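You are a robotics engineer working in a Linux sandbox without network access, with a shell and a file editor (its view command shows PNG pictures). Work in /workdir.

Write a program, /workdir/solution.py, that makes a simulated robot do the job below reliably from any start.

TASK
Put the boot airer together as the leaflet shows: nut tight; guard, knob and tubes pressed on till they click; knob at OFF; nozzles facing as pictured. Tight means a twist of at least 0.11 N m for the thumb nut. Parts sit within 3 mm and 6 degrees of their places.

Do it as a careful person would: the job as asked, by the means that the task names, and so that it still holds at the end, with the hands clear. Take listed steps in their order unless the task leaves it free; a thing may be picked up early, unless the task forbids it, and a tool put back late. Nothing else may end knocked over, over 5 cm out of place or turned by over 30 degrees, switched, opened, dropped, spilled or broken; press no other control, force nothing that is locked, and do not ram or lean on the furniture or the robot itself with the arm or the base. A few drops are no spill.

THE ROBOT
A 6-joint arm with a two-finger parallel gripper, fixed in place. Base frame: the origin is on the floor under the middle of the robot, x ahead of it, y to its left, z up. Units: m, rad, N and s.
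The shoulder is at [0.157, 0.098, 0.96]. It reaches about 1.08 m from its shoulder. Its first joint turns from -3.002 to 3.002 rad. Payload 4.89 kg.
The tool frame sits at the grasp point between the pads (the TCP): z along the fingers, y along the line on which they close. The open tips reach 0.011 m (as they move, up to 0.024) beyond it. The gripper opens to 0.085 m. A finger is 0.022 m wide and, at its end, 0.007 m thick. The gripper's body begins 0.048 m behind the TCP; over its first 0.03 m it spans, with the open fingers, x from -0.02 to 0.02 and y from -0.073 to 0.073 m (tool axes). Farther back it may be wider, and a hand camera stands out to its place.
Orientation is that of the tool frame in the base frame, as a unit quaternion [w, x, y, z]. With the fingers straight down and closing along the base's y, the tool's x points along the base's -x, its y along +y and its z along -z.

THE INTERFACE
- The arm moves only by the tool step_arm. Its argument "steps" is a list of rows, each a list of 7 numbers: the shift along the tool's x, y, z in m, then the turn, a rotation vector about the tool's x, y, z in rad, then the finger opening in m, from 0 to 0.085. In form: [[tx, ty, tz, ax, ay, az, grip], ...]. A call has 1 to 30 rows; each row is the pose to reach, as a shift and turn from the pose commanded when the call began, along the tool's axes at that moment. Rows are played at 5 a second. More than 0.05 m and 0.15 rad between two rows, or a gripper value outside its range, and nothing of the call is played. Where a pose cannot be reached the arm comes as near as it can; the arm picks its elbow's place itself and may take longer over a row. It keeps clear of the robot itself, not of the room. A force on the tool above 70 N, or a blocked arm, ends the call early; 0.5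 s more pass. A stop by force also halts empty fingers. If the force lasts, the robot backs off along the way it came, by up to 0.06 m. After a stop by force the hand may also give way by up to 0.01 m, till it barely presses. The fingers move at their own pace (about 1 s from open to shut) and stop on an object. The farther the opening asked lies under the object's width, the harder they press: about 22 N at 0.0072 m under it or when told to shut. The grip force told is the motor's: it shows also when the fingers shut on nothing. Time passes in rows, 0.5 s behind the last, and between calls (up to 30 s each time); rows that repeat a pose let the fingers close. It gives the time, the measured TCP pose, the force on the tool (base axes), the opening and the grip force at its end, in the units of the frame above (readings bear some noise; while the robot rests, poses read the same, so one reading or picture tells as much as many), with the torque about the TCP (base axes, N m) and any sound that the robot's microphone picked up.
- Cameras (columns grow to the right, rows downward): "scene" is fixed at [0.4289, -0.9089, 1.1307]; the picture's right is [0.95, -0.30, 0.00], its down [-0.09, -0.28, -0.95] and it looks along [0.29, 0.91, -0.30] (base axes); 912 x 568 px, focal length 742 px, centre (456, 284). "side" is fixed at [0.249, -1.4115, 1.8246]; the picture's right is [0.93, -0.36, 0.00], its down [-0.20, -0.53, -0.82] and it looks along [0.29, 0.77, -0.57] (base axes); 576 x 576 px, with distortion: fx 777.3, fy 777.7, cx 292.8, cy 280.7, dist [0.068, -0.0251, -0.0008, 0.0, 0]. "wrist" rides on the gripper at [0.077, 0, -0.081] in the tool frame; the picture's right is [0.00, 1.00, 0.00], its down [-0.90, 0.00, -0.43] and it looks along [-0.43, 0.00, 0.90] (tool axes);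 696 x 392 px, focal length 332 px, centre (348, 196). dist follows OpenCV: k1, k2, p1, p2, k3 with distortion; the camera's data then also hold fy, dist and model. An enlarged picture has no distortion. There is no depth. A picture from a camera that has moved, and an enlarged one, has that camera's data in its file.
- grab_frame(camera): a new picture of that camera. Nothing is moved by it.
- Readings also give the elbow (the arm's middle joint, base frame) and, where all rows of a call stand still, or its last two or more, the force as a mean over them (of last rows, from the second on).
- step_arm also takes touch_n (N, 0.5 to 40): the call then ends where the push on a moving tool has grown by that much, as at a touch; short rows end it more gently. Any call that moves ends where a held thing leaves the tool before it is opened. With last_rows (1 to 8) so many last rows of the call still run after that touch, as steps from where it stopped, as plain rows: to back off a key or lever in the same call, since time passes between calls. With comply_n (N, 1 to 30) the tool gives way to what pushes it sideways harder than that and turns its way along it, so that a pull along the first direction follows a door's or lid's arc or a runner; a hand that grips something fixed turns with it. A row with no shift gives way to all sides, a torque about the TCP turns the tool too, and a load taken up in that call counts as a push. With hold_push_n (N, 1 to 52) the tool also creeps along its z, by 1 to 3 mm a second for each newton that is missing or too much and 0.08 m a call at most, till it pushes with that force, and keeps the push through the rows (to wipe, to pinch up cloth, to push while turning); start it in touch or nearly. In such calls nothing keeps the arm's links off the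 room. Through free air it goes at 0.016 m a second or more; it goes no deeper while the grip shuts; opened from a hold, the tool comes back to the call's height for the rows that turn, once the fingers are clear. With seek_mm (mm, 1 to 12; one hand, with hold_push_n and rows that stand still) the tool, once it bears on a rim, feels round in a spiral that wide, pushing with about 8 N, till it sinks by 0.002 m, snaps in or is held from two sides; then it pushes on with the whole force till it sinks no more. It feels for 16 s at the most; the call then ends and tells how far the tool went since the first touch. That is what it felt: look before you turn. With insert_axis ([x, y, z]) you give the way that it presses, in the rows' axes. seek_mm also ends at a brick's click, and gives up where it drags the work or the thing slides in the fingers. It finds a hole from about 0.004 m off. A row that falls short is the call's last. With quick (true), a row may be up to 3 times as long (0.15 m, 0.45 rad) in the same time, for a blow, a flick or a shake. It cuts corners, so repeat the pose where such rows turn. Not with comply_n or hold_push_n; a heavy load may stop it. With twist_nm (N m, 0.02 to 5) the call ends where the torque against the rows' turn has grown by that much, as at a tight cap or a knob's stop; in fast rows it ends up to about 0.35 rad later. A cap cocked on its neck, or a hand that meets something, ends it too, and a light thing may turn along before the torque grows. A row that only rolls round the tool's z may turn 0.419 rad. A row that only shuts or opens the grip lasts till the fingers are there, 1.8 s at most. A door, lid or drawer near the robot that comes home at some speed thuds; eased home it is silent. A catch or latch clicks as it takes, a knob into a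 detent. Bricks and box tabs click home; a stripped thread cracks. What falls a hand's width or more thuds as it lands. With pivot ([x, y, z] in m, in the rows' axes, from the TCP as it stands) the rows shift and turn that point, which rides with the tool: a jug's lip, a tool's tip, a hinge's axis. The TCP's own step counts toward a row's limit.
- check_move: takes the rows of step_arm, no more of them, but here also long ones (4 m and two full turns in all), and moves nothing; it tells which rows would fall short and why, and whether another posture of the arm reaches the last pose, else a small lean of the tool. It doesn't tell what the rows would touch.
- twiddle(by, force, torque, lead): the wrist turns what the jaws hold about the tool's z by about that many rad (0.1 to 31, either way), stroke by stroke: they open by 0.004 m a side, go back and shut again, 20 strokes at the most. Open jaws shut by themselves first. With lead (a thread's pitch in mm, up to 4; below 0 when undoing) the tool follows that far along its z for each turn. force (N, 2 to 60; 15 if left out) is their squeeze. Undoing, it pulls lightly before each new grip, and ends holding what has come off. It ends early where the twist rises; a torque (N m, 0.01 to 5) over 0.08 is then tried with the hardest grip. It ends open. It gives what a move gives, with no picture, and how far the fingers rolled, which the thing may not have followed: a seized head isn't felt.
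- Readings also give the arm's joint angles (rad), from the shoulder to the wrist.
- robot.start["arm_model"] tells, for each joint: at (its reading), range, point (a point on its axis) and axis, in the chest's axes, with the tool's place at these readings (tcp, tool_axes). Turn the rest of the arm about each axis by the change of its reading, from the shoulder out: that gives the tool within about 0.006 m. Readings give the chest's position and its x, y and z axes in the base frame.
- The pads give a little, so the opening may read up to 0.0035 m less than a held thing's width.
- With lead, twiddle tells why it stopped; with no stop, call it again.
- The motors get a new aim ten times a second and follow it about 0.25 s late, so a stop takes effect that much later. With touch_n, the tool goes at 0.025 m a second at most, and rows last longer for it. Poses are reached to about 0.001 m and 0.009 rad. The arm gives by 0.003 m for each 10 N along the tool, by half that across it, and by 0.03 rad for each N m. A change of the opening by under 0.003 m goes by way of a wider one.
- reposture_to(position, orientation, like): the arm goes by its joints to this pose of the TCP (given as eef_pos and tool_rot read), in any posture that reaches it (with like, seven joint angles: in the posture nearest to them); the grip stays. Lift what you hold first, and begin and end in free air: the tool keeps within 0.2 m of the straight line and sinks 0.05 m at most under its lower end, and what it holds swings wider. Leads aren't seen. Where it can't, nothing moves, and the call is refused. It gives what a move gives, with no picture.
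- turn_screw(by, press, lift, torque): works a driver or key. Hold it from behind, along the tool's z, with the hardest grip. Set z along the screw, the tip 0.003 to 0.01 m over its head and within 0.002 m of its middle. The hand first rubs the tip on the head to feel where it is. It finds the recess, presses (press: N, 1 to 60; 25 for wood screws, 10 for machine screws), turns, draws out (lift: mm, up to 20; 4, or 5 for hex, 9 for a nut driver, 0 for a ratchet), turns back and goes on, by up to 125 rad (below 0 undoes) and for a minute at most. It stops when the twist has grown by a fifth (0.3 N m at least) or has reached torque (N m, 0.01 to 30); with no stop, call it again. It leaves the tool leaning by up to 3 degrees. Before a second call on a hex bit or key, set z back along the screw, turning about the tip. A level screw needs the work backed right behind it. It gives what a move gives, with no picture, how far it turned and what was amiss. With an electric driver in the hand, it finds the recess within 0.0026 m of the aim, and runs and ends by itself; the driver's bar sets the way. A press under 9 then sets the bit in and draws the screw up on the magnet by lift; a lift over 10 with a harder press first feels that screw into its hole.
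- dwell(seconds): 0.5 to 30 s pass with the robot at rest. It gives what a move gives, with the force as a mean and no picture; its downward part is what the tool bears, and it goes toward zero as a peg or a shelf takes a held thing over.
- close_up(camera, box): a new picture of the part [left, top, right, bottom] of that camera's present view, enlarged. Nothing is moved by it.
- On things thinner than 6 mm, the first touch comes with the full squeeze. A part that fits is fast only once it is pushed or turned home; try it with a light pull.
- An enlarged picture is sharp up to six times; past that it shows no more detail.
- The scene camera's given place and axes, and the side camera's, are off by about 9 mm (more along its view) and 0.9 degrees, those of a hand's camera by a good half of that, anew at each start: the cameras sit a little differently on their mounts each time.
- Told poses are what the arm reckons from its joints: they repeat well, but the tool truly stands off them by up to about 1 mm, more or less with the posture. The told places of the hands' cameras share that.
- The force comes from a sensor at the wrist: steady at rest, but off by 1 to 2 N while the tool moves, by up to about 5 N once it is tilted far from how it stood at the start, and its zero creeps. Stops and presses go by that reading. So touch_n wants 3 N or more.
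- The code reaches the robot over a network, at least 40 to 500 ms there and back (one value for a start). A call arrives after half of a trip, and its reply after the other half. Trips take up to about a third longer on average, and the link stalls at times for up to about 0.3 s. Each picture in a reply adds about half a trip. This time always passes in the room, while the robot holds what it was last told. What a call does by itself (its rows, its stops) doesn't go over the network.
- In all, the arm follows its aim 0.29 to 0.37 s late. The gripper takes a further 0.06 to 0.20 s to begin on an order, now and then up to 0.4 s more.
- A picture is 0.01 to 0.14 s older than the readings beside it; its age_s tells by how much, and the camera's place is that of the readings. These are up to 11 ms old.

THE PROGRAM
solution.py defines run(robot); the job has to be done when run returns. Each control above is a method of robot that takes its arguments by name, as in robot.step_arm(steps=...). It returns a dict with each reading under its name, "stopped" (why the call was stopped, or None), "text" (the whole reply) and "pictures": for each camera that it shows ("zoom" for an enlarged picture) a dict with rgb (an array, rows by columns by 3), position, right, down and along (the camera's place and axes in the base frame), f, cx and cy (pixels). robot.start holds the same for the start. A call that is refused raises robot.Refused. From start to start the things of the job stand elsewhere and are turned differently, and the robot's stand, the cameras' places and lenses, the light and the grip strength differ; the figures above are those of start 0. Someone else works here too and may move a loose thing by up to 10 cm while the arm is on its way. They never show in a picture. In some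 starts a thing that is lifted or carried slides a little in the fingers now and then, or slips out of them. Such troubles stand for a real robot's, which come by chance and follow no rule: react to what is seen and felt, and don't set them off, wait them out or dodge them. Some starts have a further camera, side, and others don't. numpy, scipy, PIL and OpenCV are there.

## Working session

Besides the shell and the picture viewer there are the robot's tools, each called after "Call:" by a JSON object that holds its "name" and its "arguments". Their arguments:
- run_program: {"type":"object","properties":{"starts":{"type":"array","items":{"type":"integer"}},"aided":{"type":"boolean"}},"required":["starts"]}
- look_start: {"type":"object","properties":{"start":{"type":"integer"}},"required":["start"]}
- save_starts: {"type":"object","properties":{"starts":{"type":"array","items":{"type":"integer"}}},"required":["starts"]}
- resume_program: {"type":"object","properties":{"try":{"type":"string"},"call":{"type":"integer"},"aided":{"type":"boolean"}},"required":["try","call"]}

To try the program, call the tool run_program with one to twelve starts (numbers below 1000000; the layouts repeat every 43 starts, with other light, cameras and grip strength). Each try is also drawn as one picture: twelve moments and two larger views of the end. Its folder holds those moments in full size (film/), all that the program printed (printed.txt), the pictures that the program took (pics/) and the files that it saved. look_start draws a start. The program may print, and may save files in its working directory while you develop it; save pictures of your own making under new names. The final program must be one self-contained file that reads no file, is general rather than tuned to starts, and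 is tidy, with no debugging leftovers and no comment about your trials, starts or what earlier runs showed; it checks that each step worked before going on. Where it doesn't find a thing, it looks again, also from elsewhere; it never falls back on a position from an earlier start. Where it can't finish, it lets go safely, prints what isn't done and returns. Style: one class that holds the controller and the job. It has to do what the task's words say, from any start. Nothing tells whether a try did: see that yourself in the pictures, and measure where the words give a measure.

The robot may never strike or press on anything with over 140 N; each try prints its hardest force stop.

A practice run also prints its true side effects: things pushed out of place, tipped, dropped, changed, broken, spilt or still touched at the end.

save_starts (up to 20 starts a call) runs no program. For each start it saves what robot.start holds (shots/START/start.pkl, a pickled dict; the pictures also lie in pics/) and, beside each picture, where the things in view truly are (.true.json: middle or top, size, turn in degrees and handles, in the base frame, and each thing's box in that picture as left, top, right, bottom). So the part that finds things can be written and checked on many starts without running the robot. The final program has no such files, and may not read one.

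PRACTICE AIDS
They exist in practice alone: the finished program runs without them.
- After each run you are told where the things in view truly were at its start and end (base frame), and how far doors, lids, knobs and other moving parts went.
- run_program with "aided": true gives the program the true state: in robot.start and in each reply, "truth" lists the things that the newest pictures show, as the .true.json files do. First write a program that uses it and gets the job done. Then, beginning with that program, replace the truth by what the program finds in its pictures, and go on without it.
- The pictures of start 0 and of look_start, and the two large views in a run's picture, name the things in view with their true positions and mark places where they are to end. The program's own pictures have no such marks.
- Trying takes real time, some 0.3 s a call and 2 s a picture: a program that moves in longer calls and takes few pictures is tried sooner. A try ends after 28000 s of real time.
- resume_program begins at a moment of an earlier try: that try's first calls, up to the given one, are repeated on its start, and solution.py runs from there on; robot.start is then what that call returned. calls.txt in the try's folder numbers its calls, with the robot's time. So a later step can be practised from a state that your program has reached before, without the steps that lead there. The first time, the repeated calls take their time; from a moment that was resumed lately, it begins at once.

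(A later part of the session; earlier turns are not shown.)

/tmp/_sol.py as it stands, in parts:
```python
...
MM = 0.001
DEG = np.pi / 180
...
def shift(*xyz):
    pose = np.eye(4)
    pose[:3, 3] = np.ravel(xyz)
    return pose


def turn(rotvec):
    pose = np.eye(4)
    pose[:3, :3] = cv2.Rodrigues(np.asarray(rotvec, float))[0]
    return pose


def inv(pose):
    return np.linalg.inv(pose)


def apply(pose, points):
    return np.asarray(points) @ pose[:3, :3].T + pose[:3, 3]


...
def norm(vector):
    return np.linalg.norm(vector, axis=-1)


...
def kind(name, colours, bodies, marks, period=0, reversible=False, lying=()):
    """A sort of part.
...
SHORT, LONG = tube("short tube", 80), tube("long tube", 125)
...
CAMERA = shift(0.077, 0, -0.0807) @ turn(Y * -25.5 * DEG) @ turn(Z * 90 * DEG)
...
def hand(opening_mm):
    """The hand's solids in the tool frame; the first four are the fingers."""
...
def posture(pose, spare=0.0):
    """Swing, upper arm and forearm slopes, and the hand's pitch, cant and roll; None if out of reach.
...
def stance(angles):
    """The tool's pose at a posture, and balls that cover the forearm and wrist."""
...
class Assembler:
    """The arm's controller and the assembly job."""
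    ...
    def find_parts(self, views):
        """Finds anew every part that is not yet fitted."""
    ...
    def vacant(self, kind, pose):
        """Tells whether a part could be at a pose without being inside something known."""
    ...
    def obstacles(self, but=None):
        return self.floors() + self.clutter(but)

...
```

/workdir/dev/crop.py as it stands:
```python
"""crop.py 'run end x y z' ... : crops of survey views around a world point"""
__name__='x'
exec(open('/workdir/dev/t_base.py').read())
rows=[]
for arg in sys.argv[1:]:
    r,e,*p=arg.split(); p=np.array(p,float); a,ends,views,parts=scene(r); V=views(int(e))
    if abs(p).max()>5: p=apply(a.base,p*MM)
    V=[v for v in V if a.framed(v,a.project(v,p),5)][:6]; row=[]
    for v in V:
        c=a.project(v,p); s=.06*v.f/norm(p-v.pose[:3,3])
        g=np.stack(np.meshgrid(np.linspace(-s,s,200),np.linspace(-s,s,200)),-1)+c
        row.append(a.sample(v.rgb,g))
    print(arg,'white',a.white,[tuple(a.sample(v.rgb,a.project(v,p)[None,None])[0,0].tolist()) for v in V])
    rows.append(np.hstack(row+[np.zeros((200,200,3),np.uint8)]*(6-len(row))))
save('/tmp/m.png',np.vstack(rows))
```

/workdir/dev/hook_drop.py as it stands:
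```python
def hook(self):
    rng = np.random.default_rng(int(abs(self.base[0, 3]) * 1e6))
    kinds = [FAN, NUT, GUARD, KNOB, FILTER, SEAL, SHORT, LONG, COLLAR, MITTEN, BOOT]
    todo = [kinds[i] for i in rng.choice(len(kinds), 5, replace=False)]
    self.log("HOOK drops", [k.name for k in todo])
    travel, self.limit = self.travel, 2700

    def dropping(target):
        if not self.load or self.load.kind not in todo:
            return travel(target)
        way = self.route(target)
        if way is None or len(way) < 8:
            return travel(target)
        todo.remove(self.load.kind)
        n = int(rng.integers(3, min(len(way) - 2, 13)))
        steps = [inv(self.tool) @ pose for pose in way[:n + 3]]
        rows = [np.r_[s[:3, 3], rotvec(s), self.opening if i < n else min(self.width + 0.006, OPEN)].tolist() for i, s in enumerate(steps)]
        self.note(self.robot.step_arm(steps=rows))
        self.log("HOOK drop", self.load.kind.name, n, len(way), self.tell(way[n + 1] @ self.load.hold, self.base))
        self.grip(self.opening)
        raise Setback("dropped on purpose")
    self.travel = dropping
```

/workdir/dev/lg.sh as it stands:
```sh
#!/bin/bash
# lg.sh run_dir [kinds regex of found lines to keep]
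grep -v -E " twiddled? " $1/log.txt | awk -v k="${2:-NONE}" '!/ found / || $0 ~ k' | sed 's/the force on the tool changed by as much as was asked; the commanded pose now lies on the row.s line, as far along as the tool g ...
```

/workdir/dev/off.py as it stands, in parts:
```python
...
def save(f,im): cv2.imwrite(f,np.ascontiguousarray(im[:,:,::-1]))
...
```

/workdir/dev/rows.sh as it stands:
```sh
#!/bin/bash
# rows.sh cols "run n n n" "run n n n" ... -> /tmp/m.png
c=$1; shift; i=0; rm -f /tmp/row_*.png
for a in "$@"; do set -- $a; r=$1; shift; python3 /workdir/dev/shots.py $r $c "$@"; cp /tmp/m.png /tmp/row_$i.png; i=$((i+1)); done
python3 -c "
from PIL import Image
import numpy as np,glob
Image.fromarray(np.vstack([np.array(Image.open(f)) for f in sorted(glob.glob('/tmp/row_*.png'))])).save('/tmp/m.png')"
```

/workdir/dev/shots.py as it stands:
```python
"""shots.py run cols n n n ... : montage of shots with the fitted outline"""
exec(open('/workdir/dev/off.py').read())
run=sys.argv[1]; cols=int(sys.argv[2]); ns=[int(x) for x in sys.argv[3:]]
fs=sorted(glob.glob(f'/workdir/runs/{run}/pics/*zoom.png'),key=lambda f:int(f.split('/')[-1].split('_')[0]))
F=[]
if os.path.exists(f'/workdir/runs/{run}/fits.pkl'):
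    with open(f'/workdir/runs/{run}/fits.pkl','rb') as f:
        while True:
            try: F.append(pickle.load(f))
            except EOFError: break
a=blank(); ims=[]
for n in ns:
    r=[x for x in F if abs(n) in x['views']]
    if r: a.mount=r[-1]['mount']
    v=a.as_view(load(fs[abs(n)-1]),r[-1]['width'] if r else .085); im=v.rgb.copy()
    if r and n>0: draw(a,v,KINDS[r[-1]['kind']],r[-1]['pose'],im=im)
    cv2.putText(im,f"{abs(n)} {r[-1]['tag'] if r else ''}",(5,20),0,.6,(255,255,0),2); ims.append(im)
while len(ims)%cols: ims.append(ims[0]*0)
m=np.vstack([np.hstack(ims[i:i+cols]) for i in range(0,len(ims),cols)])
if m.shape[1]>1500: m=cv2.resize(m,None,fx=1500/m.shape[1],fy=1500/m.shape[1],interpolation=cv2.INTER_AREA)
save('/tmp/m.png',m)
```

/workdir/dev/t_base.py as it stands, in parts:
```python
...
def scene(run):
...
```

View /tmp/m.png

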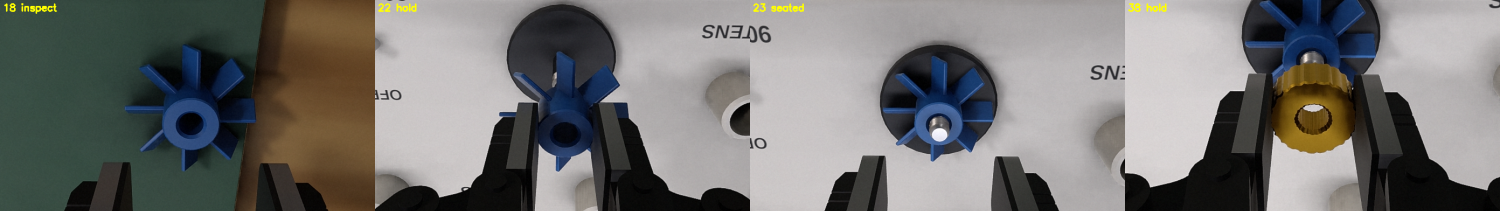

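```bash
cd /workdir && ls runs/030_start101 runs/030_start101/film | head -40 | tr '\n' ' '; ls runs/030_start101/pics | head -5; cat runs/030_start101/pics/$(ls runs/030_start101/pics | grep json | sed -n 40p) | head -c 1500
```

```text
runs/030_start101: calls.txt film film.png fits.pkl log.txt pics printed.txt solution.py  runs/030_start101/film: 00_0s.png 01_26s.png 02_47s.png 03_99s.png 04_127s.png 05_161s.png 06_358s.png 07_515s.png 08_767s.png 09_996s.png 10_1278s.png 11_1687s.png 000_scene.json
000_scene.png
000_side.json
000_side.png
000_wrist.json
```

```bash
cd /workdir && for s in 95 99 100 101 105 106 107; do echo -n "$s: "; grep -m1 twiddle runs/030_start$s/calls.txt; done; cat > solution.py <<'E'
def run(robot):
    seen = {}
    for r in (robot.start, robot.grab_frame(camera="wrist"), robot.grab_frame(camera="scene")):
        for t in r.get("truth") or []:
            if "nut" in t["name"] or "wheel" in t["name"]: seen[t["name"]] = {k: v for k, v in t.items() if k != "box"}
    print(seen)
E
```

```text
95: 130 394.7 s twiddle
99: 172 498.5 s twiddle
100: 98 292.2 s twiddle
101: 114 292.0 s twiddle
105: 99 302.8 s twiddle
106: 104 292.9 s twiddle
107: 238 652.5 s twiddle
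```

Call:
{"name": "resume_program", "arguments": {"try": "030_start101", "call": 112, "aided": true}}

```text
start 101: the program ran to its end; ended at 222 s after 2 calls; force stops 0; side effects: none; picture: runs/031_start101/film.png
truly, at the start (base frame, m): heater base middle [0.725, 0.035, 0.793], turned -90.0 degrees; fan wheel middle [0.509, 0.462, 0.759], turned 139.0 degrees; air filter middle [0.475, -0.001, 0.758], turned -145.0 degrees; seal ring middle [0.513, 0.345, 0.761], turned -90.0 degrees; boot nozzle middle [0.635, 0.245, 0.779], turned 118.0 degrees; drip collar middle [0.709, 0.437, 0.758], turned -137.0 degrees; seal ring middle [0.513, -0.275, 0.761], turned -90.0 degrees; boot nozzle middle [0.47, -0.402, 0.779], turned -23.0 degrees; drip collar middle [0.607, -0.445, 0.748], turned -154.0 degrees; seal ring middle [0.513, 0.27, 0.761], turned -90.0 degrees; mitten nozzle middle [0.82, 0.381, 0.789], turned -125.0 degrees; seal ring middle [0.513, -0.2, 0.761], turned -90.0 degrees; mitten nozzle middle [0.667, -0.333, 0.789], turned -115.0 degrees; thumb nut middle [0.486, 0.124, 0.755], turned 99.0 degrees; fan guard middle [0.562, -0.094, 0.775], turned -78.0 degrees; timer knob middle [0.481, 0.175, 0.759], turned 54.0 degrees
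truly, at the end (base frame, m): heater base middle [0.725, 0.035, 0.793], turned -90.0 degrees; fan wheel middle [0.685, 0.075, 0.819], turned 135.0 degrees; air filter middle [0.475, -0.001, 0.758], turned -145.0 degrees; seal ring middle [0.513, 0.345, 0.761], turned -90.0 degrees; boot nozzle middle [0.635, 0.245, 0.779], turned 118.0 degrees; drip collar middle [0.709, 0.437, 0.758], turned -137.0 degrees; seal ring middle [0.513, -0.275, 0.761], turned -90.0 degrees; boot nozzle middle [0.47, -0.402, 0.779], turned -23.0 degrees; drip collar middle [0.607, -0.445, 0.748], turned -154.0 degrees; seal ring middle [0.513, 0.27, 0.761], turned -90.0 degrees; mitten nozzle middle [0.82, 0.381, 0.789], turned -125.0 degrees; seal ring middle [0.513, -0.2, 0.761], turned -90.0 degrees; mitten nozzle middle [0.667, -0.333, 0.789], turned -115.0 degrees; thumb nut middle [0.685, 0.075, 0.833], turned -116.0 degrees; fan guard middle [0.562, -0.094, 0.775], turned -78.0 degrees; timer knob middle [0.481, 0.175, 0.759], turned 54.0 degrees
{'fan wheel': {'name': 'fan wheel', 'centre': [0.685, 0.075, 0.819], 'size': [0.048, 0.048, 0.018], 'yaw': 135.0, 'tilt': 0, 'foot_top_z': [0.81, 0.828]}, 'thumb nut': {'name': 'thumb nut', 'centre': [0.685, 0.075, 0.833], 'size': [0.025, 0.025, 0.011], 'yaw': -116.0, 'tilt': 180, 'foot_top_z': [0.828, 0.839]}}
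```

```bash
cd /workdir; bash dev/rows.sh 3 "030_start101 -24 -25 -38" "030_start101 -36 -37 -50" "030_start100 -22 -34 -35" >/dev/null
```

```text
(no output)
```

View /tmp/m.png

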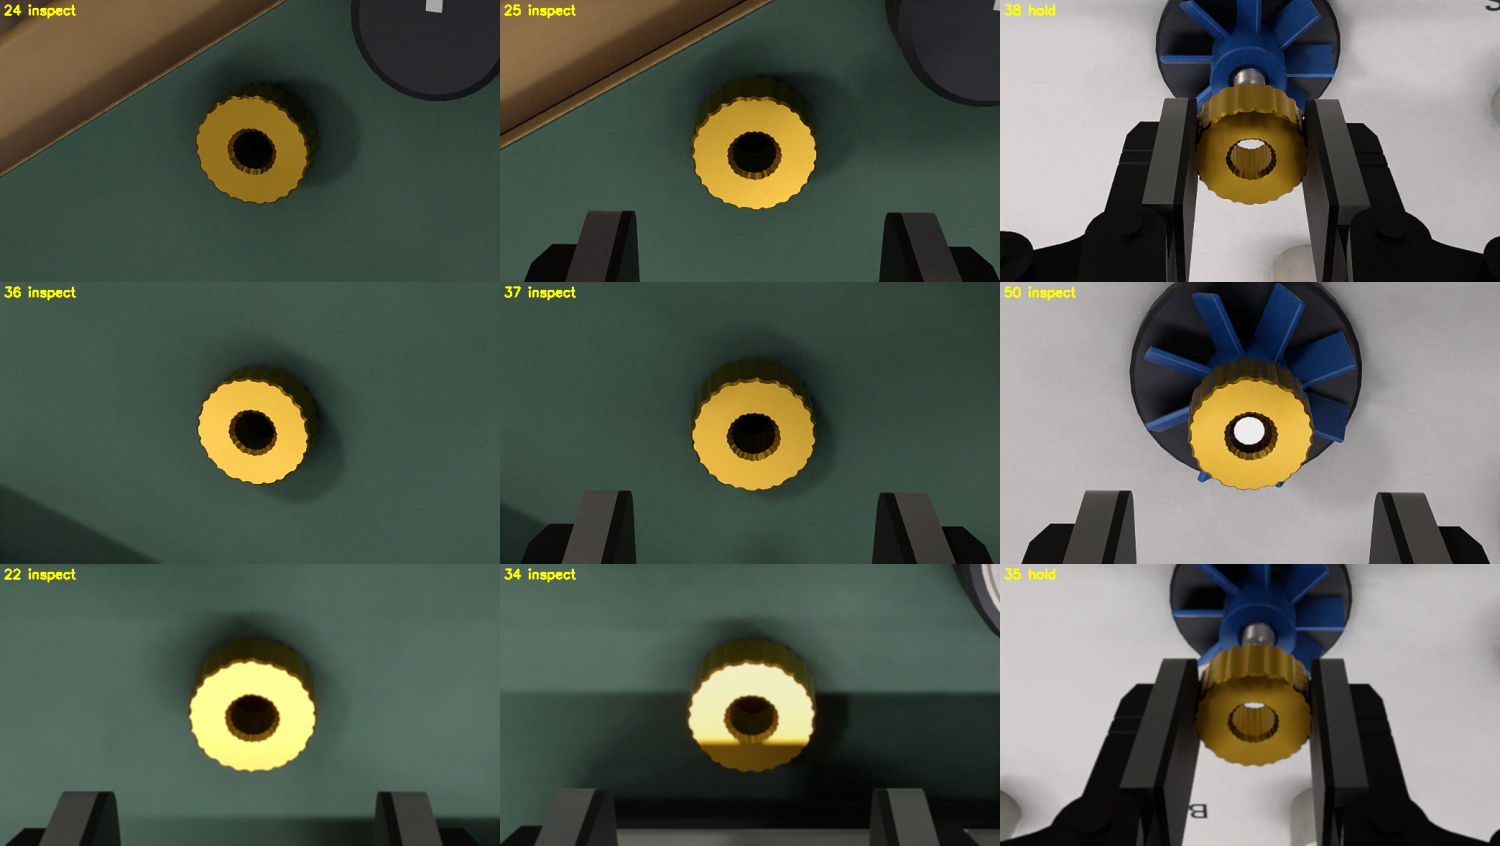

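```bash
cd /workdir && grep " lower " runs/030_start101/log.txt | tail -5; for s in 95 99 100 105 106 107; do echo -n "$s: "; grep "found thumb" runs/030_start$s/log.txt | sed -n '2,4p' | cut -d' ' -f6-9 | tr '\n' ' '; grep -B6 -m1 twiddled runs/030_start$s/log.txt | grep " lower " | tail -1; done; for f in runs/02[0278]_*/log.txt; do grep -B6 -m1 twiddled $f | grep " lower " | tail -1 | awk '{printf "%s%s ", substr($5,1,1), $8}'; done
```

```text
209 #38   lower 5 True [-39.8 39.7 84.3 | -0.5 -0.2 -29.9] 0.0246
435 #51   lower 5 False [-40.1 39.9 79.1 | -0.2 0.1 -14.6] 0.0242
855 #64   lower 5 False [-40.1 40.7 79.2 | 0.1 -0.1 45.1] 0.023
1197 #77   lower 5 False [-39.9 40.6 80.3 | 0.0 0.3 60.0] 0.023
1656 #90   lower 5 True [-40.2 40.5 84.2 | -0.1 0.0 15.1] 0.023
95: 0.69 [-273.9 141.2 -10.5 0.8 [-251.1 137.1 -0.1 312 #47   lower 5 True [-39.5 40.3 85.4 | 0.1 0.3 0.2] 0.0232
99: 0.75 [-270.4 361.0 -5.2 0.75 [-270.2 360.9 -5.1 0.88 [-113.0 214.6 -0.4 417 #62   lower 5 True [-40.4 40.0 85.8 | -0.1 -0.0 -44.7] 0.0232
100: 0.75 [-110.6 -117.6 1.0 212 #35   lower 5 True [-40.5 40.0 84.7 | 0.1 -0.1 -0.0] 0.0249
105: 0.82 [-73.3 268.9 1.7 219 #35   lower 5 True [-40.8 40.1 86.2 | 0.1 -0.2 104.9] 0.023
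106: 0.81 [-6.7 103.0 54.1 211 #36   lower 5 True [-40.2 40.2 85.5 | -0.1 0.3 45.1] 0.0244
107: 0.85 [-236.7 90.9 0.0 0.82 [-236.8 90.5 0.0 0.83 [-237.1 90.5 0.1 572 #82   lower 5 True [-40.1 40.0 86.0 | -0.2 -0.2 0.1] 0.0231
T85.7 T85.9 T85.3 T85.8 T85.6 T85.2 T85.5 T85.2 T85.8 T85.4 T86.0 T85.1 T85.1 T85.4 T85.4 T86.0 T85.7 T84.7 T85.6 T85.3 T85.5 T84.8 T86.0 T85.5 T85.3 T85.5 T86.2 T85.0 T85.3 T85.4 T85.6 T85.3 T85.1 T85.0 T84.8 T85.7 T85.8 T85.7 T85.4 T85.4 T85.9 T85.1 T84.8 T85.6 T85.2 T85.7 T86.2 T85.7 
```

Call:
{"name": "resume_program", "arguments": {"try": "030_start106", "call": 102, "aided": true}}

```text
start 106: the program ran to its end; ended at 225 s after 2 calls; force stops 0; side effects: none; picture: runs/032_start106/film.png
truly, at the start (base frame, m): heater base middle [0.725, 0.085, 0.793], turned -90.0 degrees; fan wheel middle [0.533, 0.046, 0.759], turned -152.0 degrees; air filter middle [0.497, -0.056, 0.758], turned -85.0 degrees; seal ring middle [0.513, 0.395, 0.761], turned -90.0 degrees; boot nozzle middle [0.573, 0.209, 0.779], turned 84.0 degrees; drip collar middle [0.582, 0.306, 0.758], turned 175.0 degrees; seal ring middle [0.513, -0.225, 0.761], turned -90.0 degrees; boot nozzle middle [0.721, -0.273, 0.779], turned -177.0 degrees; drip collar middle [0.509, -0.395, 0.748], turned 121.0 degrees; seal ring middle [0.513, 0.32, 0.761], turned -90.0 degrees; mitten nozzle middle [0.847, 0.422, 0.779], turned -173.0 degrees; seal ring middle [0.513, -0.15, 0.761], turned -90.0 degrees; mitten nozzle middle [0.646, -0.187, 0.789], turned -54.0 degrees; thumb nut middle [0.743, 0.28, 0.755], turned 13.0 degrees; fan guard middle [0.479, 0.197, 0.775], turned -175.0 degrees; timer knob middle [0.472, -0.293, 0.759],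 turned -153.0 degrees
truly, at the end (base frame, m): heater base middle [0.725, 0.085, 0.793], turned -90.0 degrees; fan wheel middle [0.685, 0.125, 0.819], turned -151.0 degrees; air filter middle [0.497, -0.056, 0.758], turned -85.0 degrees; seal ring middle [0.513, 0.395, 0.761], turned -90.0 degrees; boot nozzle middle [0.573, 0.209, 0.779], turned 84.0 degrees; drip collar middle [0.582, 0.306, 0.758], turned 175.0 degrees; seal ring middle [0.513, -0.225, 0.761], turned -90.0 degrees; boot nozzle middle [0.721, -0.273, 0.779], turned -177.0 degrees; drip collar middle [0.509, -0.395, 0.748], turned 121.0 degrees; seal ring middle [0.513, 0.32, 0.761], turned -90.0 degrees; mitten nozzle middle [0.847, 0.422, 0.779], turned -173.0 degrees; seal ring middle [0.513, -0.15, 0.761], turned -90.0 degrees; mitten nozzle middle [0.646, -0.187, 0.789], turned -54.0 degrees; thumb nut middle [0.685, 0.125, 0.841], turned -47.0 degrees; fan guard middle [0.479, 0.197, 0.775], turned -175.0 degrees; timer knob middle [0.472, -0.293, 0.759], turned -153.0 degrees
{'fan wheel': {'name': 'fan wheel', 'centre': [0.685, 0.125, 0.819], 'size': [0.048, 0.048, 0.018], 'yaw': -151.0, 'tilt': 0, 'foot_top_z': [0.81, 0.828]}, 'thumb nut': {'name': 'thumb nut', 'centre': [0.685, 0.125, 0.841], 'size': [0.025, 0.025, 0.011], 'yaw': -47.0, 'tilt': 0, 'foot_top_z': [0.835, 0.846]}}
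```

Call:
{"name": "resume_program", "arguments": {"try": "030_start100", "call": 96, "aided": true}}

```text
start 100: the program ran to its end; ended at 226 s after 2 calls; force stops 0; side effects: none; picture: runs/033_start100/film.png
truly, at the start (base frame, m): heater base middle [0.675, 0.085, 0.793], turned -90.0 degrees; fan wheel middle [0.528, 0.22, 0.759], turned -90.0 degrees; air filter middle [0.525, 0.03, 0.758], turned 100.0 degrees; seal ring middle [0.463, 0.395, 0.761], turned -90.0 degrees; boot nozzle middle [0.722, 0.417, 0.779], turned 4.0 degrees; drip collar middle [0.578, 0.519, 0.758], turned 81.0 degrees; seal ring middle [0.463, -0.225, 0.761], turned -90.0 degrees; boot nozzle middle [0.7, -0.148, 0.779], turned 81.0 degrees; drip collar middle [0.528, -0.372, 0.756], turned -104.0 degrees; seal ring middle [0.463, 0.32, 0.761], turned -90.0 degrees; mitten nozzle middle [0.495, 0.472, 0.789], turned 168.0 degrees; seal ring middle [0.463, -0.15, 0.761], turned -90.0 degrees; mitten nozzle middle [0.462, 0.042, 0.789], turned -87.0 degrees; thumb nut middle [0.532, -0.07, 0.755], turned 66.0 degrees; fan guard middle [0.458, 0.117, 0.775], turned 171.0 degrees; timer knob middle [0.548, -0.253, 0.759], turned -34.0 degrees
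truly, at the end (base frame, m): heater base middle [0.675, 0.085, 0.793], turned -90.0 degrees; fan wheel middle [0.635, 0.125, 0.819], turned -90.0 degrees; air filter middle [0.525, 0.03, 0.758], turned 100.0 degrees; seal ring middle [0.463, 0.395, 0.761], turned -90.0 degrees; boot nozzle middle [0.722, 0.417, 0.779], turned 4.0 degrees; drip collar middle [0.578, 0.519, 0.758], turned 81.0 degrees; seal ring middle [0.463, -0.225, 0.761], turned -90.0 degrees; boot nozzle middle [0.7, -0.148, 0.779], turned 81.0 degrees; drip collar middle [0.528, -0.372, 0.756], turned -104.0 degrees; seal ring middle [0.463, 0.32, 0.761], turned -90.0 degrees; mitten nozzle middle [0.495, 0.472, 0.789], turned 168.0 degrees; seal ring middle [0.463, -0.15, 0.761], turned -90.0 degrees; mitten nozzle middle [0.462, 0.042, 0.789], turned -87.0 degrees; thumb nut middle [0.635, 0.125, 0.841], turned -60.0 degrees; fan guard middle [0.458, 0.117, 0.775], turned 171.0 degrees; timer knob middle [0.548, -0.253, 0.759], turned -34.0 degrees
{'fan wheel': {'name': 'fan wheel', 'centre': [0.635, 0.125, 0.819], 'size': [0.048, 0.048, 0.018], 'yaw': -90.0, 'tilt': 0, 'foot_top_z': [0.81, 0.828]}, 'thumb nut': {'name': 'thumb nut', 'centre': [0.635, 0.125, 0.841], 'size': [0.025, 0.025, 0.011], 'yaw': -60.0, 'tilt': 0, 'foot_top_z': [0.835, 0.846]}}
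```

```bash
cd /workdir && bash dev/lg.sh runs/030_start106 'fan guard' | sed -n '/HOOK drop fan guard/,$p' | grep -v " base " | cut -c1-125 | head -50; echo =====; bash dev/lg.sh runs/030_start107 'long tube' | sed -n '/HOOK drop long/,$p' | grep -v " base " | cut -c1-125 | head -50; grep -E " (39[0-9]|40[0-9])\.. s" runs/030_start94/calls.txt
```

```text
402 #39 HOOK drop fan guard 6 10 [-40.0 40.0 145.0 | -0.0 -0.0 0.0]
403 #39 SETBACK dropped on purpose
436 #49 found fan guard 0.92 [-165.1 73.2 49.6 | -55.6 -171.2 -0.2]
436 #49 plan fan guard 14.6 (0, 150.0, 130, 74) aside
470 #50   inspect 0.79 [-0.9 1.3 0.2 | 0.7 0.5 0.0] [-166.0 71.9 49.4 | -179.2 0.0 -0.8]
472 #51   inspect 0.79 [1.4 -1.7 -0.1 | -0.9 -0.7 -0.0] [-164.6 73.6 49.5 | 179.9 -0.0 -0.3]
478 #51   grip [-1.1 0.1 -0.3 | -0.1 -0.1 0.3] 0.0592 34.1 [-0.5, 2.5, 3.1]
486 #52   hold 0.64 [-0.3 -0.0 0.5 | -0.0 0.2 0.0] 0.0592
490 #52     stopped in row 12: touch None [-0.1, -2.9, 1.3]
494 #52 plan fan guard 6.5 (0, 0.0, 50, 74) ((-40, 40), 0)
498 #53   inspect 0.33 [-0.3 0.6 -0.9 | 1.6 2.3 0.0] [-143.6 -58.3 28.9 | 3.1 -87.7 3.2]
498 #53 SETBACK the fan guard is not where it was
531 #63 found fan guard 0.87 [-143.9 -59.2 29.9 | 70.8 -67.8 -67.2]
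531 #63 plan fan guard 6.4 (0, 0.0, 50, 74) ((-40, 40), 0)
562 #64   inspect 0.36 [-0.2 -0.1 0.2 | 0.4 1.7 0.0] [-144.1 -59.2 29.7 | 2.3 -88.8 2.3]
562 #64 SETBACK the fan guard is not where it was
593 #74 found fan guard 0.88 [-194.0 -61.4 30.1 | 67.9 71.1 71.3]
593 #74 plan fan guard 8.3 (0, 180.0, -70, 74) ((-40, 40), 180)
624 #75   inspect 0.97 [-0.4 -0.0 -0.1 | -0.1 0.1 0.0] [-194.1 -61.4 29.7 | -125.7 -2.8 -126.3]
626 #76   inspect 0.98 [-0.1 0.1 0.0 | -0.0 -0.2 0.0] [-194.1 -61.5 29.6 | -125.9 -2.8 -126.1]
632 #76   grip [-0.2 -0.3 -0.1 | 0.1 0.0 0.1] 0.0592 34.4 [-0.1, -1.7, 0.2]
640 #77   hold 0.64 [1.0 -0.3 -0.1 | 0.0 -0.6 -0.1] 0.0592
645 #77     stopped in row 6: touch None [0.9, 3.8, 0.3]
645 #77   lower 5 True [-39.9 39.8 81.9 | -0.2 -0.3 179.9] 0.0592
646 #77     stopped in row 4: touch None [0.3, 4.8, 1.1]
646 #77   lower 12 True [-40.1 39.7 81.9 | -0.2 0.2 180.0] 0.0592
648 #78   hold 0.63 [-0.3 0.3 -0.3 | 0.0 -0.1 -0.0] 0.0592
653 #78     stopped in row 6: touch None [-0.2, 4.1, 0.2]
653 #78   lower 5 True [-39.8 39.5 82.4 | 0.2 -0.2 -179.7] 0.0592
654 #78     stopped in row 4: touch None [0.5, 4.2, 1.6]
654 #78   lower 12 True [-39.8 39.5 82.3 | 0.4 -0.2 -179.7] 0.0592
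656 #79   hold 0.61 [0.1 0.1 0.4 | 0.0 0.0 -0.0] 0.0592
661 #79     stopped in row 6: touch None [-0.5, 4.1, -0.1]
661 #79   lower 5 True [-40.3 40.9 82.0 | -0.7 0.2 179.7] 0.0592
662 #79     stopped in row 4: touch None [-0.2, 3.7, 0.9]
662 #79   lower 12 True [-40.4 41.0 82.0 | -0.7 -0.4 179.7] 0.0592
664 #80   hold 0.66 [0.6 -0.1 0.0 | -0.0 0.1 0.0] 0.0592
669 #80     stopped in row 6: touch None [0.2, 4.0, 0.4]
669 #80   lower 5 True [-40.5 38.3 81.6 | -0.3 0.2 179.7] 0.0592
670 #80     stopped in row 4: touch None [-0.4, 3.9, 0.8]
670 #80   lower 12 True [-40.4 38.3 81.6 | -1.2 0.2 179.9] 0.0592
688 #80   seek [-41.1 35.0 81.4 | -0.7 0.2 178.9]
689 #81   hold 0.64 [-0.7 0.2 0.0 | 0.1 0.0 -0.2] 0.0592
694 #81     stopped in row 5: touch None [0.2, 4.3, 0.6]
694 #81   lower 5 True [-38.0 39.6 82.1 | -0.0 -0.1 179.6] 0.0592
696 #81     stopped in row 4: touch None [0.2, 4.1, 1.4]
696 #81   lower 12 True [-38.0 39.6 82.2 | -0.5 -0.3 179.6] 0.0592
713 #81   seek [-37.8 37.1 82.0 | 0.5 -0.2 -179.7]
714 #82   hold 0.6 [-0.1 -0.3 0.2 | -0.0 0.0 0.1] 0.0592
719 #82     stopped in row 5: touch None [-0.2, 4.7, 0.3]
=====
1088 #140 HOOK drop long tube 8 11 [45.1 -61.5 133.5 | -0.0 -0.0 0.0]
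1090 #140 SETBACK dropped on purpose
1119 #150 found long tube 0.95 [-95.6 469.3 -10.5 | -0.0 -0.2 0.0]
1141 #151   inspect 0.63 [1.2 -1.7 -0.4 | -1.0 -0.7 -0.0] [-94.5 467.6 -10.4 | -1.0 -0.7 -0.0]
1143 #152   inspect 0.64 [-0.3 0.7 -0.2 | -0.2 -0.3 -0.0] [-95.7 469.3 -10.2 | -0.2 -0.3 -0.0]
1150 #152   grip [0.3 -0.3 0.2 | -0.2 -0.2 0.3] 0.0317 20.6 [0.6, -0.6, 0.9]
1156 #153   hold 0.72 [-0.9 0.5 1.6 | 0.1 0.5 -0.0] 0.0317
1162 #153     stopped in row 10: touch snap [0.1, 0.0, 0.6]
1162 #153   lower 5 True [49.9 -61.1 58.3 | 0.2 0.2 0.2] 0.0317
1165 #154   seated 0.82 [-0.1 0.1 -2.7 | 0.0 0.3 0.0]
1165 #154 SETBACK a long tube was not found
1194 #164 SETBACK a long tube was not found
1234 #174 found long tube 0.33 [-305.4 491.6 7.5 | -0.2 120.3 133.8]
1234 #174 plan long tube 9.4 (0, 0.0, 70, 46) ((50, 62), 105)
1259 #175   inspect 0.07 [-0.9 -9.3 -5.8 | -5.5 0.5 -0.1] [-296.2 621.9 20.4 | 69.4 -75.5 62.2]
1259 #175 SETBACK the long tube is not where it was
1292 #185 found long tube 0.28 [-99.9 -89.6 69.7 | 65.0 75.3 75.5]
1292 #185 plan long tube 7.6 (0, 0.0, 50, 46) ((50, 62), 300)
1311 #186   inspect 0.34 [3.2 3.1 8.8 | 4.6 0.7 0.0] [14.6 -69.7 73.1 | 10.1 -89.0 10.2]
1311 #186 SETBACK the long tube is not where it was
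1342 #196 found long tube 0.52 [23.5 -69.6 70.0 | -61.1 -80.1 80.5]
1342 #196 plan long tube 7.8 (0, 0.0, 40, 46) ((50, 62), 315)
1362 #197   inspect 0.74 [0.2 0.7 1.7 | 0.5 -0.3 -0.0] [21.7 -69.3 70.2 | 12.4 -89.3 12.4]
1364 #198   inspect 0.58 [-0.2 -0.2 -0.7 | 0.0 -0.1 -0.0] [22.5 -69.3 70.0 | 12.4 -89.4 12.4]
1371 #198   grip [-0.7 0.1 0.5 | 0.5 0.1 -0.0] 0.0312 20.7 [0.7, 0.7, -2.7]
1382 #199   hold 0.79 [-0.9 -0.1 1.3 | 0.2 2.1 0.1] 0.0312
1383 #200   hold 0.76 [0.0 0.2 0.6 | 0.3 1.6 0.2] 0.0312
1387 #200     stopped in row 4: touch None [-0.5, -2.0, 3.2]
1387 #200   lower 5 True [49.7 62.1 77.7 | 0.2 0.1 -44.9] 0.0312
1388 #201   hold 0.73 [-0.7 0.3 1.2 | 0.2 2.8 0.2] 0.0312
1390 #202   hold 0.72 [2.0 -0.9 -2.9 | -0.7 3.1 -0.5] 0.0312
1395 #202     stopped in row 3: touch None [-0.7, -1.3, 2.1]
1395 #202   lower 5 True [50.2 60.8 80.7 | -0.2 0.1 -45.2] 0.0312
1396 #203   hold 0.7 [-0.0 0.5 -0.2 | -0.2 -0.1 -0.1] 0.0312
1400 #203     stopped in row 3: touch None [-0.1, -2.2, 1.8]
1400 #203   lower 5 True [48.8 62.8 80.8 | -0.1 0.3 -44.8] 0.0312
1401 #204   hold 0.7 [0.4 -0.7 0.0 | -0.8 0.1 -0.4] 0.0312
1406 #204     stopped in row 3: touch None [-0.3, -2.0, 1.9]
1406 #204   lower 5 True [49.2 60.2 81.0 | -0.3 0.1 -45.2] 0.0312
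1423 #204   seek [50.0 58.3 81.0 | 0.0 -0.1 -45.9]
1424 #205   hold 0.68 [-0.5 0.5 -0.1 | -0.5 -0.2 -0.3] 0.0312
1428 #205     stopped in row 3: touch None [-0.7, -1.9, 2.3]
1428 #205   lower 5 True [51.6 62.1 80.9 | 0.1 0.0 -45.3] 0.0312
1445 #205   seek [52.4 61.0 80.4 | 0.3 0.2 -45.9]
1446 #206   hold 0.67 [-0.2 0.2 -1.0 | -0.6 -0.6 -0.4] 0.0312
1451 #206     stopped in row 3: touch None [-0.8, -1.9, 2.3]
1451 #206   lower 5 True [47.9 61.9 81.0 | -0.4 0.1 -45.1] 0.0312
1468 #206   seek [52.4 63.4 81.2 | -0.1 0.4 -45.9]
1469 #207   hold 0.71 [-1.2 -0.3 0.6 | -1.1 -6.4 -0.2] 0.0312
1471 #208   hold 0.74 [0.7 0.4 -0.9 | -0.4 -7.6 0.2] 0.0312
155 390.4 s step_arm
156 392.8 s step_arm
157 398.3 s step_arm
158 399.3 s step_arm
159 400.5 s step_arm
160 406.5 s step_arm
161 407.7 s step_arm
162 407.9 s close_up
```

```bash
cd /workdir && bash dev/lg.sh runs/030_start107 'long tube' | tail -12 | cut -c1-125; bash dev/rows.sh 4 "030_start106 53 64 76 77" "030_start107 197 199 202 208" >/dev/null; cp /tmp/m.png /tmp/a.png;  python3 dev/crop.py "030_start107 164 -40 -90 70" >/dev/null; python3 -c "
from PIL import Image
import numpy as np
im=Image.open('/tmp/a.png'); b=Image.open('/tmp/m.png').resize((1500,250)); Image.fromarray(np.vstack([np.array(im),np.array(b)])).save('/tmp/m.png')"; cat > solution.py <<'E'
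def run(robot):
    print(robot.start["text"][:1500])
E
```

```text
1475 #208   lower 5 True [49.8 61.5 78.9 | 0.4 0.4 -45.3] 0.0312
1486 #208     stopped in row 1: it sank and bears again, or is held from two sides None [0.1, -2.6, 2.9]
1486 #208   seek [41.7 63.9 60.6 | 0.0 2.2 -44.6]
1488 #208     stopped in row 4: touch None [-0.3, -2.6, 3.0]
1488 #208   lower 10 True [41.6 64.0 60.6 | 0.1 2.2 -44.7] 0.0312
1489 #208     stopped in row 6: touch None [-0.7, -2.9, 4.0]
1489 #208   lower 18 True [41.1 63.9 60.5 | 0.2 2.4 -44.6] 0.0312
1491 #208   lower 26 False [40.8 63.8 56.3 | 0.4 2.7 -44.7] 0.0312
1494 #208   lower 35 False [40.2 62.9 41.7 | 0.2 3.0 -44.6] 0.0312
1496 #208 SETBACK the long tube did not click
1507 #209   hold 0.44 [12.7 -0.5 -13.1 | -1.2 -4.4 -0.9] 0.0312
1511 #209     stopped in row 11: touch None [0.7, 1.0, -0.4]
```

View /tmp/m.png

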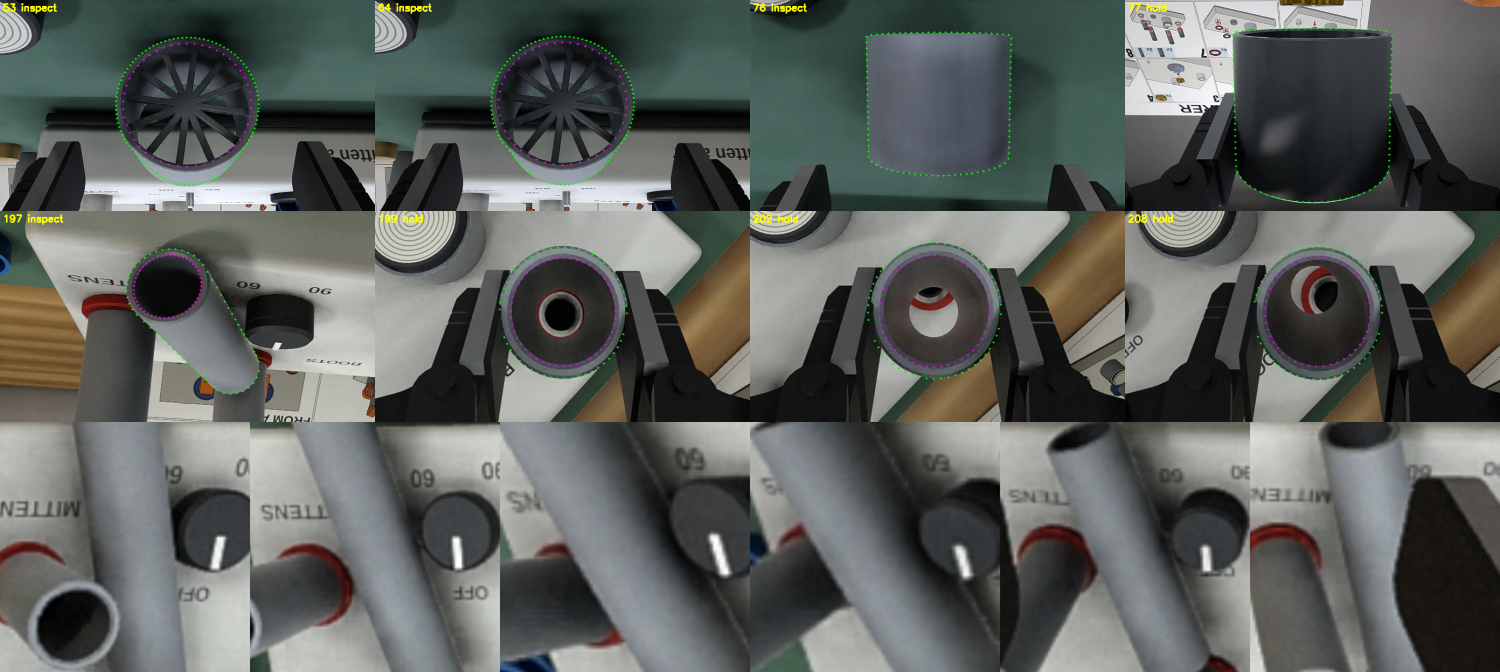

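Call:
{"name": "resume_program", "arguments": {"try": "030_start94", "call": 158, "aided": true}}

```text
start 94: the program ran to its end; ended at 399 s after 0 calls; force stops 0; side effects: bd fan is still touched; picture: runs/034_start94/film.png
truly, at the start (base frame, m): heater base middle [0.826, 0.195, 0.793], turned -91.0 degrees; fan wheel middle [0.681, 0.332, 0.759], turned -91.0 degrees; air filter middle [0.688, 0.201, 0.758], turned -66.0 degrees; seal ring middle [0.618, 0.508, 0.761], turned -91.0 degrees; boot nozzle middle [0.877, 0.589, 0.779], turned -105.0 degrees; drip collar middle [0.646, 0.683, 0.748], turned 47.0 degrees; seal ring middle [0.61, -0.112, 0.761], turned -91.0 degrees; boot nozzle middle [0.675, -0.003, 0.779], turned 170.0 degrees; drip collar middle [0.692, -0.194, 0.758], turned -177.0 degrees; seal ring middle [0.617, 0.433, 0.761], turned -91.0 degrees; mitten nozzle middle [0.812, 0.446, 0.789], turned -36.0 degrees; seal ring middle [0.611, -0.037, 0.761], turned -91.0 degrees; mitten nozzle middle [0.793, -0.227, 0.789], turned -19.0 degrees; thumb nut middle [0.605, 0.373, 0.755], turned 83.0 degrees; fan guard middle [0.57, 0.274, 0.775], turned -60.0 degrees; timer knob middle [0.912, -0.051, 0.759], turned 109.0 degrees
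truly, at the end (base frame, m): heater base middle [0.826, 0.195, 0.793], turned -91.0 degrees; fan wheel middle [0.664, 0.302, 0.965], turned -144.0 degrees; air filter middle [0.688, 0.201, 0.758], turned -66.0 degrees; seal ring middle [0.618, 0.508, 0.761], turned -91.0 degrees; boot nozzle middle [0.659, 0.59, 0.779], turned -105.0 degrees; drip collar middle [0.646, 0.683, 0.748], turned 47.0 degrees; seal ring middle [0.61, -0.112, 0.761], turned -91.0 degrees; boot nozzle middle [0.675, -0.003, 0.779], turned 170.0 degrees; drip collar middle [0.692, -0.194, 0.758], turned -177.0 degrees; seal ring middle [0.617, 0.433, 0.761], turned -91.0 degrees; mitten nozzle middle [0.812, 0.446, 0.789], turned -36.0 degrees; seal ring middle [0.611, -0.037, 0.761], turned -91.0 degrees; mitten nozzle middle [0.793, -0.227, 0.789], turned -19.0 degrees; thumb nut middle [0.605, 0.373, 0.755], turned 83.0 degrees; fan guard middle [0.57, 0.274, 0.775], turned -60.0 degrees; timer knob middle [0.912, -0.051, 0.759], turned 109.0 degrees
clock: 399.3
eef_pos: [0.6531, 0.318, 0.9659]
tool_rot: [0.229, 0.739, -0.403, 0.489]
contact_force: [-0.6, -0.5, 0.1]
ft_torque: [0.05, -0.04, 0.15]
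gripper_width: 0.0475
grip_force: 18.3
joint angles: [0.62, 0.637, 0.0, 1.587, 2.26, 2.712, -1.546]
elbow: [0.2621, 0.153, 1.3009]
out of reach, approached as far as the arm can: row 1 (row 1: the arm would meet the robot's body; short by 0.021 m and 0.122 rad)
joints allow a turn about the tool's z of: [2.094, 0.0]
chest position: [-0.0001, -0.0001, 0.96]
chest axes: [[1.0, 0.0, 0.0], [0.0, 1.0, 0.0], [0.0, 0.0, 1.0]]
```

```bash
cd /workdir && export OMP_NUM_THREADS=1 && cat > /tmp/t.py <<'E'
__name__='x'
exec(open('/workdir/dev/t_base.py').read())
w,*xyz=[0.229, 0.739, -0.403, 0.489]
T=shift(0.6531, 0.318, 0.9659)@turn(Rotation.from_quat([*xyz,w]).as_rotvec())
an=posture(T); print(np.round(an/DEG)); L=stance(an)[1]
print('cam',np.round(norm(L[:,:3]-apply(T@CAMERA,-Z*.02))/MM))
for i,b in enumerate(hand(47)[4:]): 
    d=norm(L[:19,None,:3]-apply(T,b.points)).min(1); print(i+4,d.argmin(),round(d.min()/MM),end='; ')
a,ends,views,parts=scene('030_start107'); a.doubt=0
for e in (150,164):
    a.parts=parts(e); m=Assembler.match
    def match(kind,guess,V,bodies):
        p,q=m(a,kind,guess,V,bodies)
        if kind is LONG: print(np.round(apply(inv(a.base)@guess,kind.middle)/MM),np.round((inv(a.base)@guess)[:3,2],1),np.round(apply(inv(a.base)@p,kind.middle)/MM),round(q,2))
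        return p,q
    a.match=match; print(e); a.find_parts(views(e))
    g=a.base@shift(.0225,-.0693,.070)@turn(np.array([12.4,-89.4,12.4])*DEG); print('true',a.vacant(LONG,g)); match(LONG,g,views(e),a.obstacles())
E
python3 /tmp/t.py
```

```text
[ 36.  37. 127.  -2. -65.  88.]
cam [464. 434. 404. 375. 346. 316. 287. 259. 230. 202. 175. 149. 125. 104. 100. 107. 121. 139. 160. 204. 188. 176. 169. 167. 167. 147. 129. 113.]
4 13 119; 5 13 61; 6 14 119; 7 14 94; 8 13 82; 9 17 68; 10 16 111; 11 14 91; 12 14 85; 150
[-94. 468.  53.] [-0.  0.  1.] [-96. 469.  52.] 0.95
[ -46. -108.  117.] [-0.  0.  1.] [ -45. -108.  116.] 0.06
[142. -88.  52.] [-0.  0.  1.] [143. -89.  53.] 0.13
[-34. -80.  70.] [1.  0.1 0. ] [-38. -82.  70.] 0.27
[  2. -80.  70.] [0.9 0.5 0. ] [  2. -79.  69.] 0.14
[ -62. -108.   70.] [ 1.  -0.1  0. ] [ -59. -108.   69.] 0.14
[-290.  576.    6.] [0.2 1.  0. ] [-302.  576.    5.] 0.31
[-54. 104.  70.] [0.2 1.  0. ] [-53. 105.  71.] 0.08
[ -46. -140.   70.] [ 0.2 -1.   0. ] [ -45. -139.   70.] 0.09
[ 50.  62. 123.] [-0.  0.  1.] [ 51.  63. 124.] 0.17
[ 50. -62. 123.] [-0.  0.  1.] [ 50. -62. 125.] 0.2
[ 50.  62. 137.] [-0.  0.  1.] [ 49.  61. 137.] 0.16
[ 50. -62. 137.] [-0.  0.  1.] [ 49. -62. 136.] 0.13
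true True
[-38. -86.  70.] [-1.  -0.3 -0. ] [-37. -86.  70.] 0.59
164
[ 18. -52. 117.] [-0.  0.  1.] [ 18. -51. 115.] 0.09
[-50.  88. 117.] [-0.  0.  1.] [-51.  86. 116.] 0.2
[ -42. -104.  117.] [-0.  0.  1.] [ -43. -103.  117.] 0.08
[-34. -80.  70.] [1.  0.1 0. ] [-37. -82.  71.] 0.29
[  2. -72.  70.] [0.9 0.5 0. ] [  0. -74.  69.] 0.11
[ -62. -108.   70.] [ 1.  -0.1  0. ] [ -60. -108.   70.] 0.12
[-70.  96.  70.] [ 0.7 -0.7  0. ] [-70.  93.  69.] 0.13
[ 50.  62. 123.] [-0.  0.  1.] [ 51.  63. 124.] 0.19
[ 50.  62. 137.] [-0.  0.  1.] [ 49.  61. 138.] 0.14
true True
[-38. -86.  70.] [-1.  -0.3 -0. ] [-36. -86.  70.] 0.6
```

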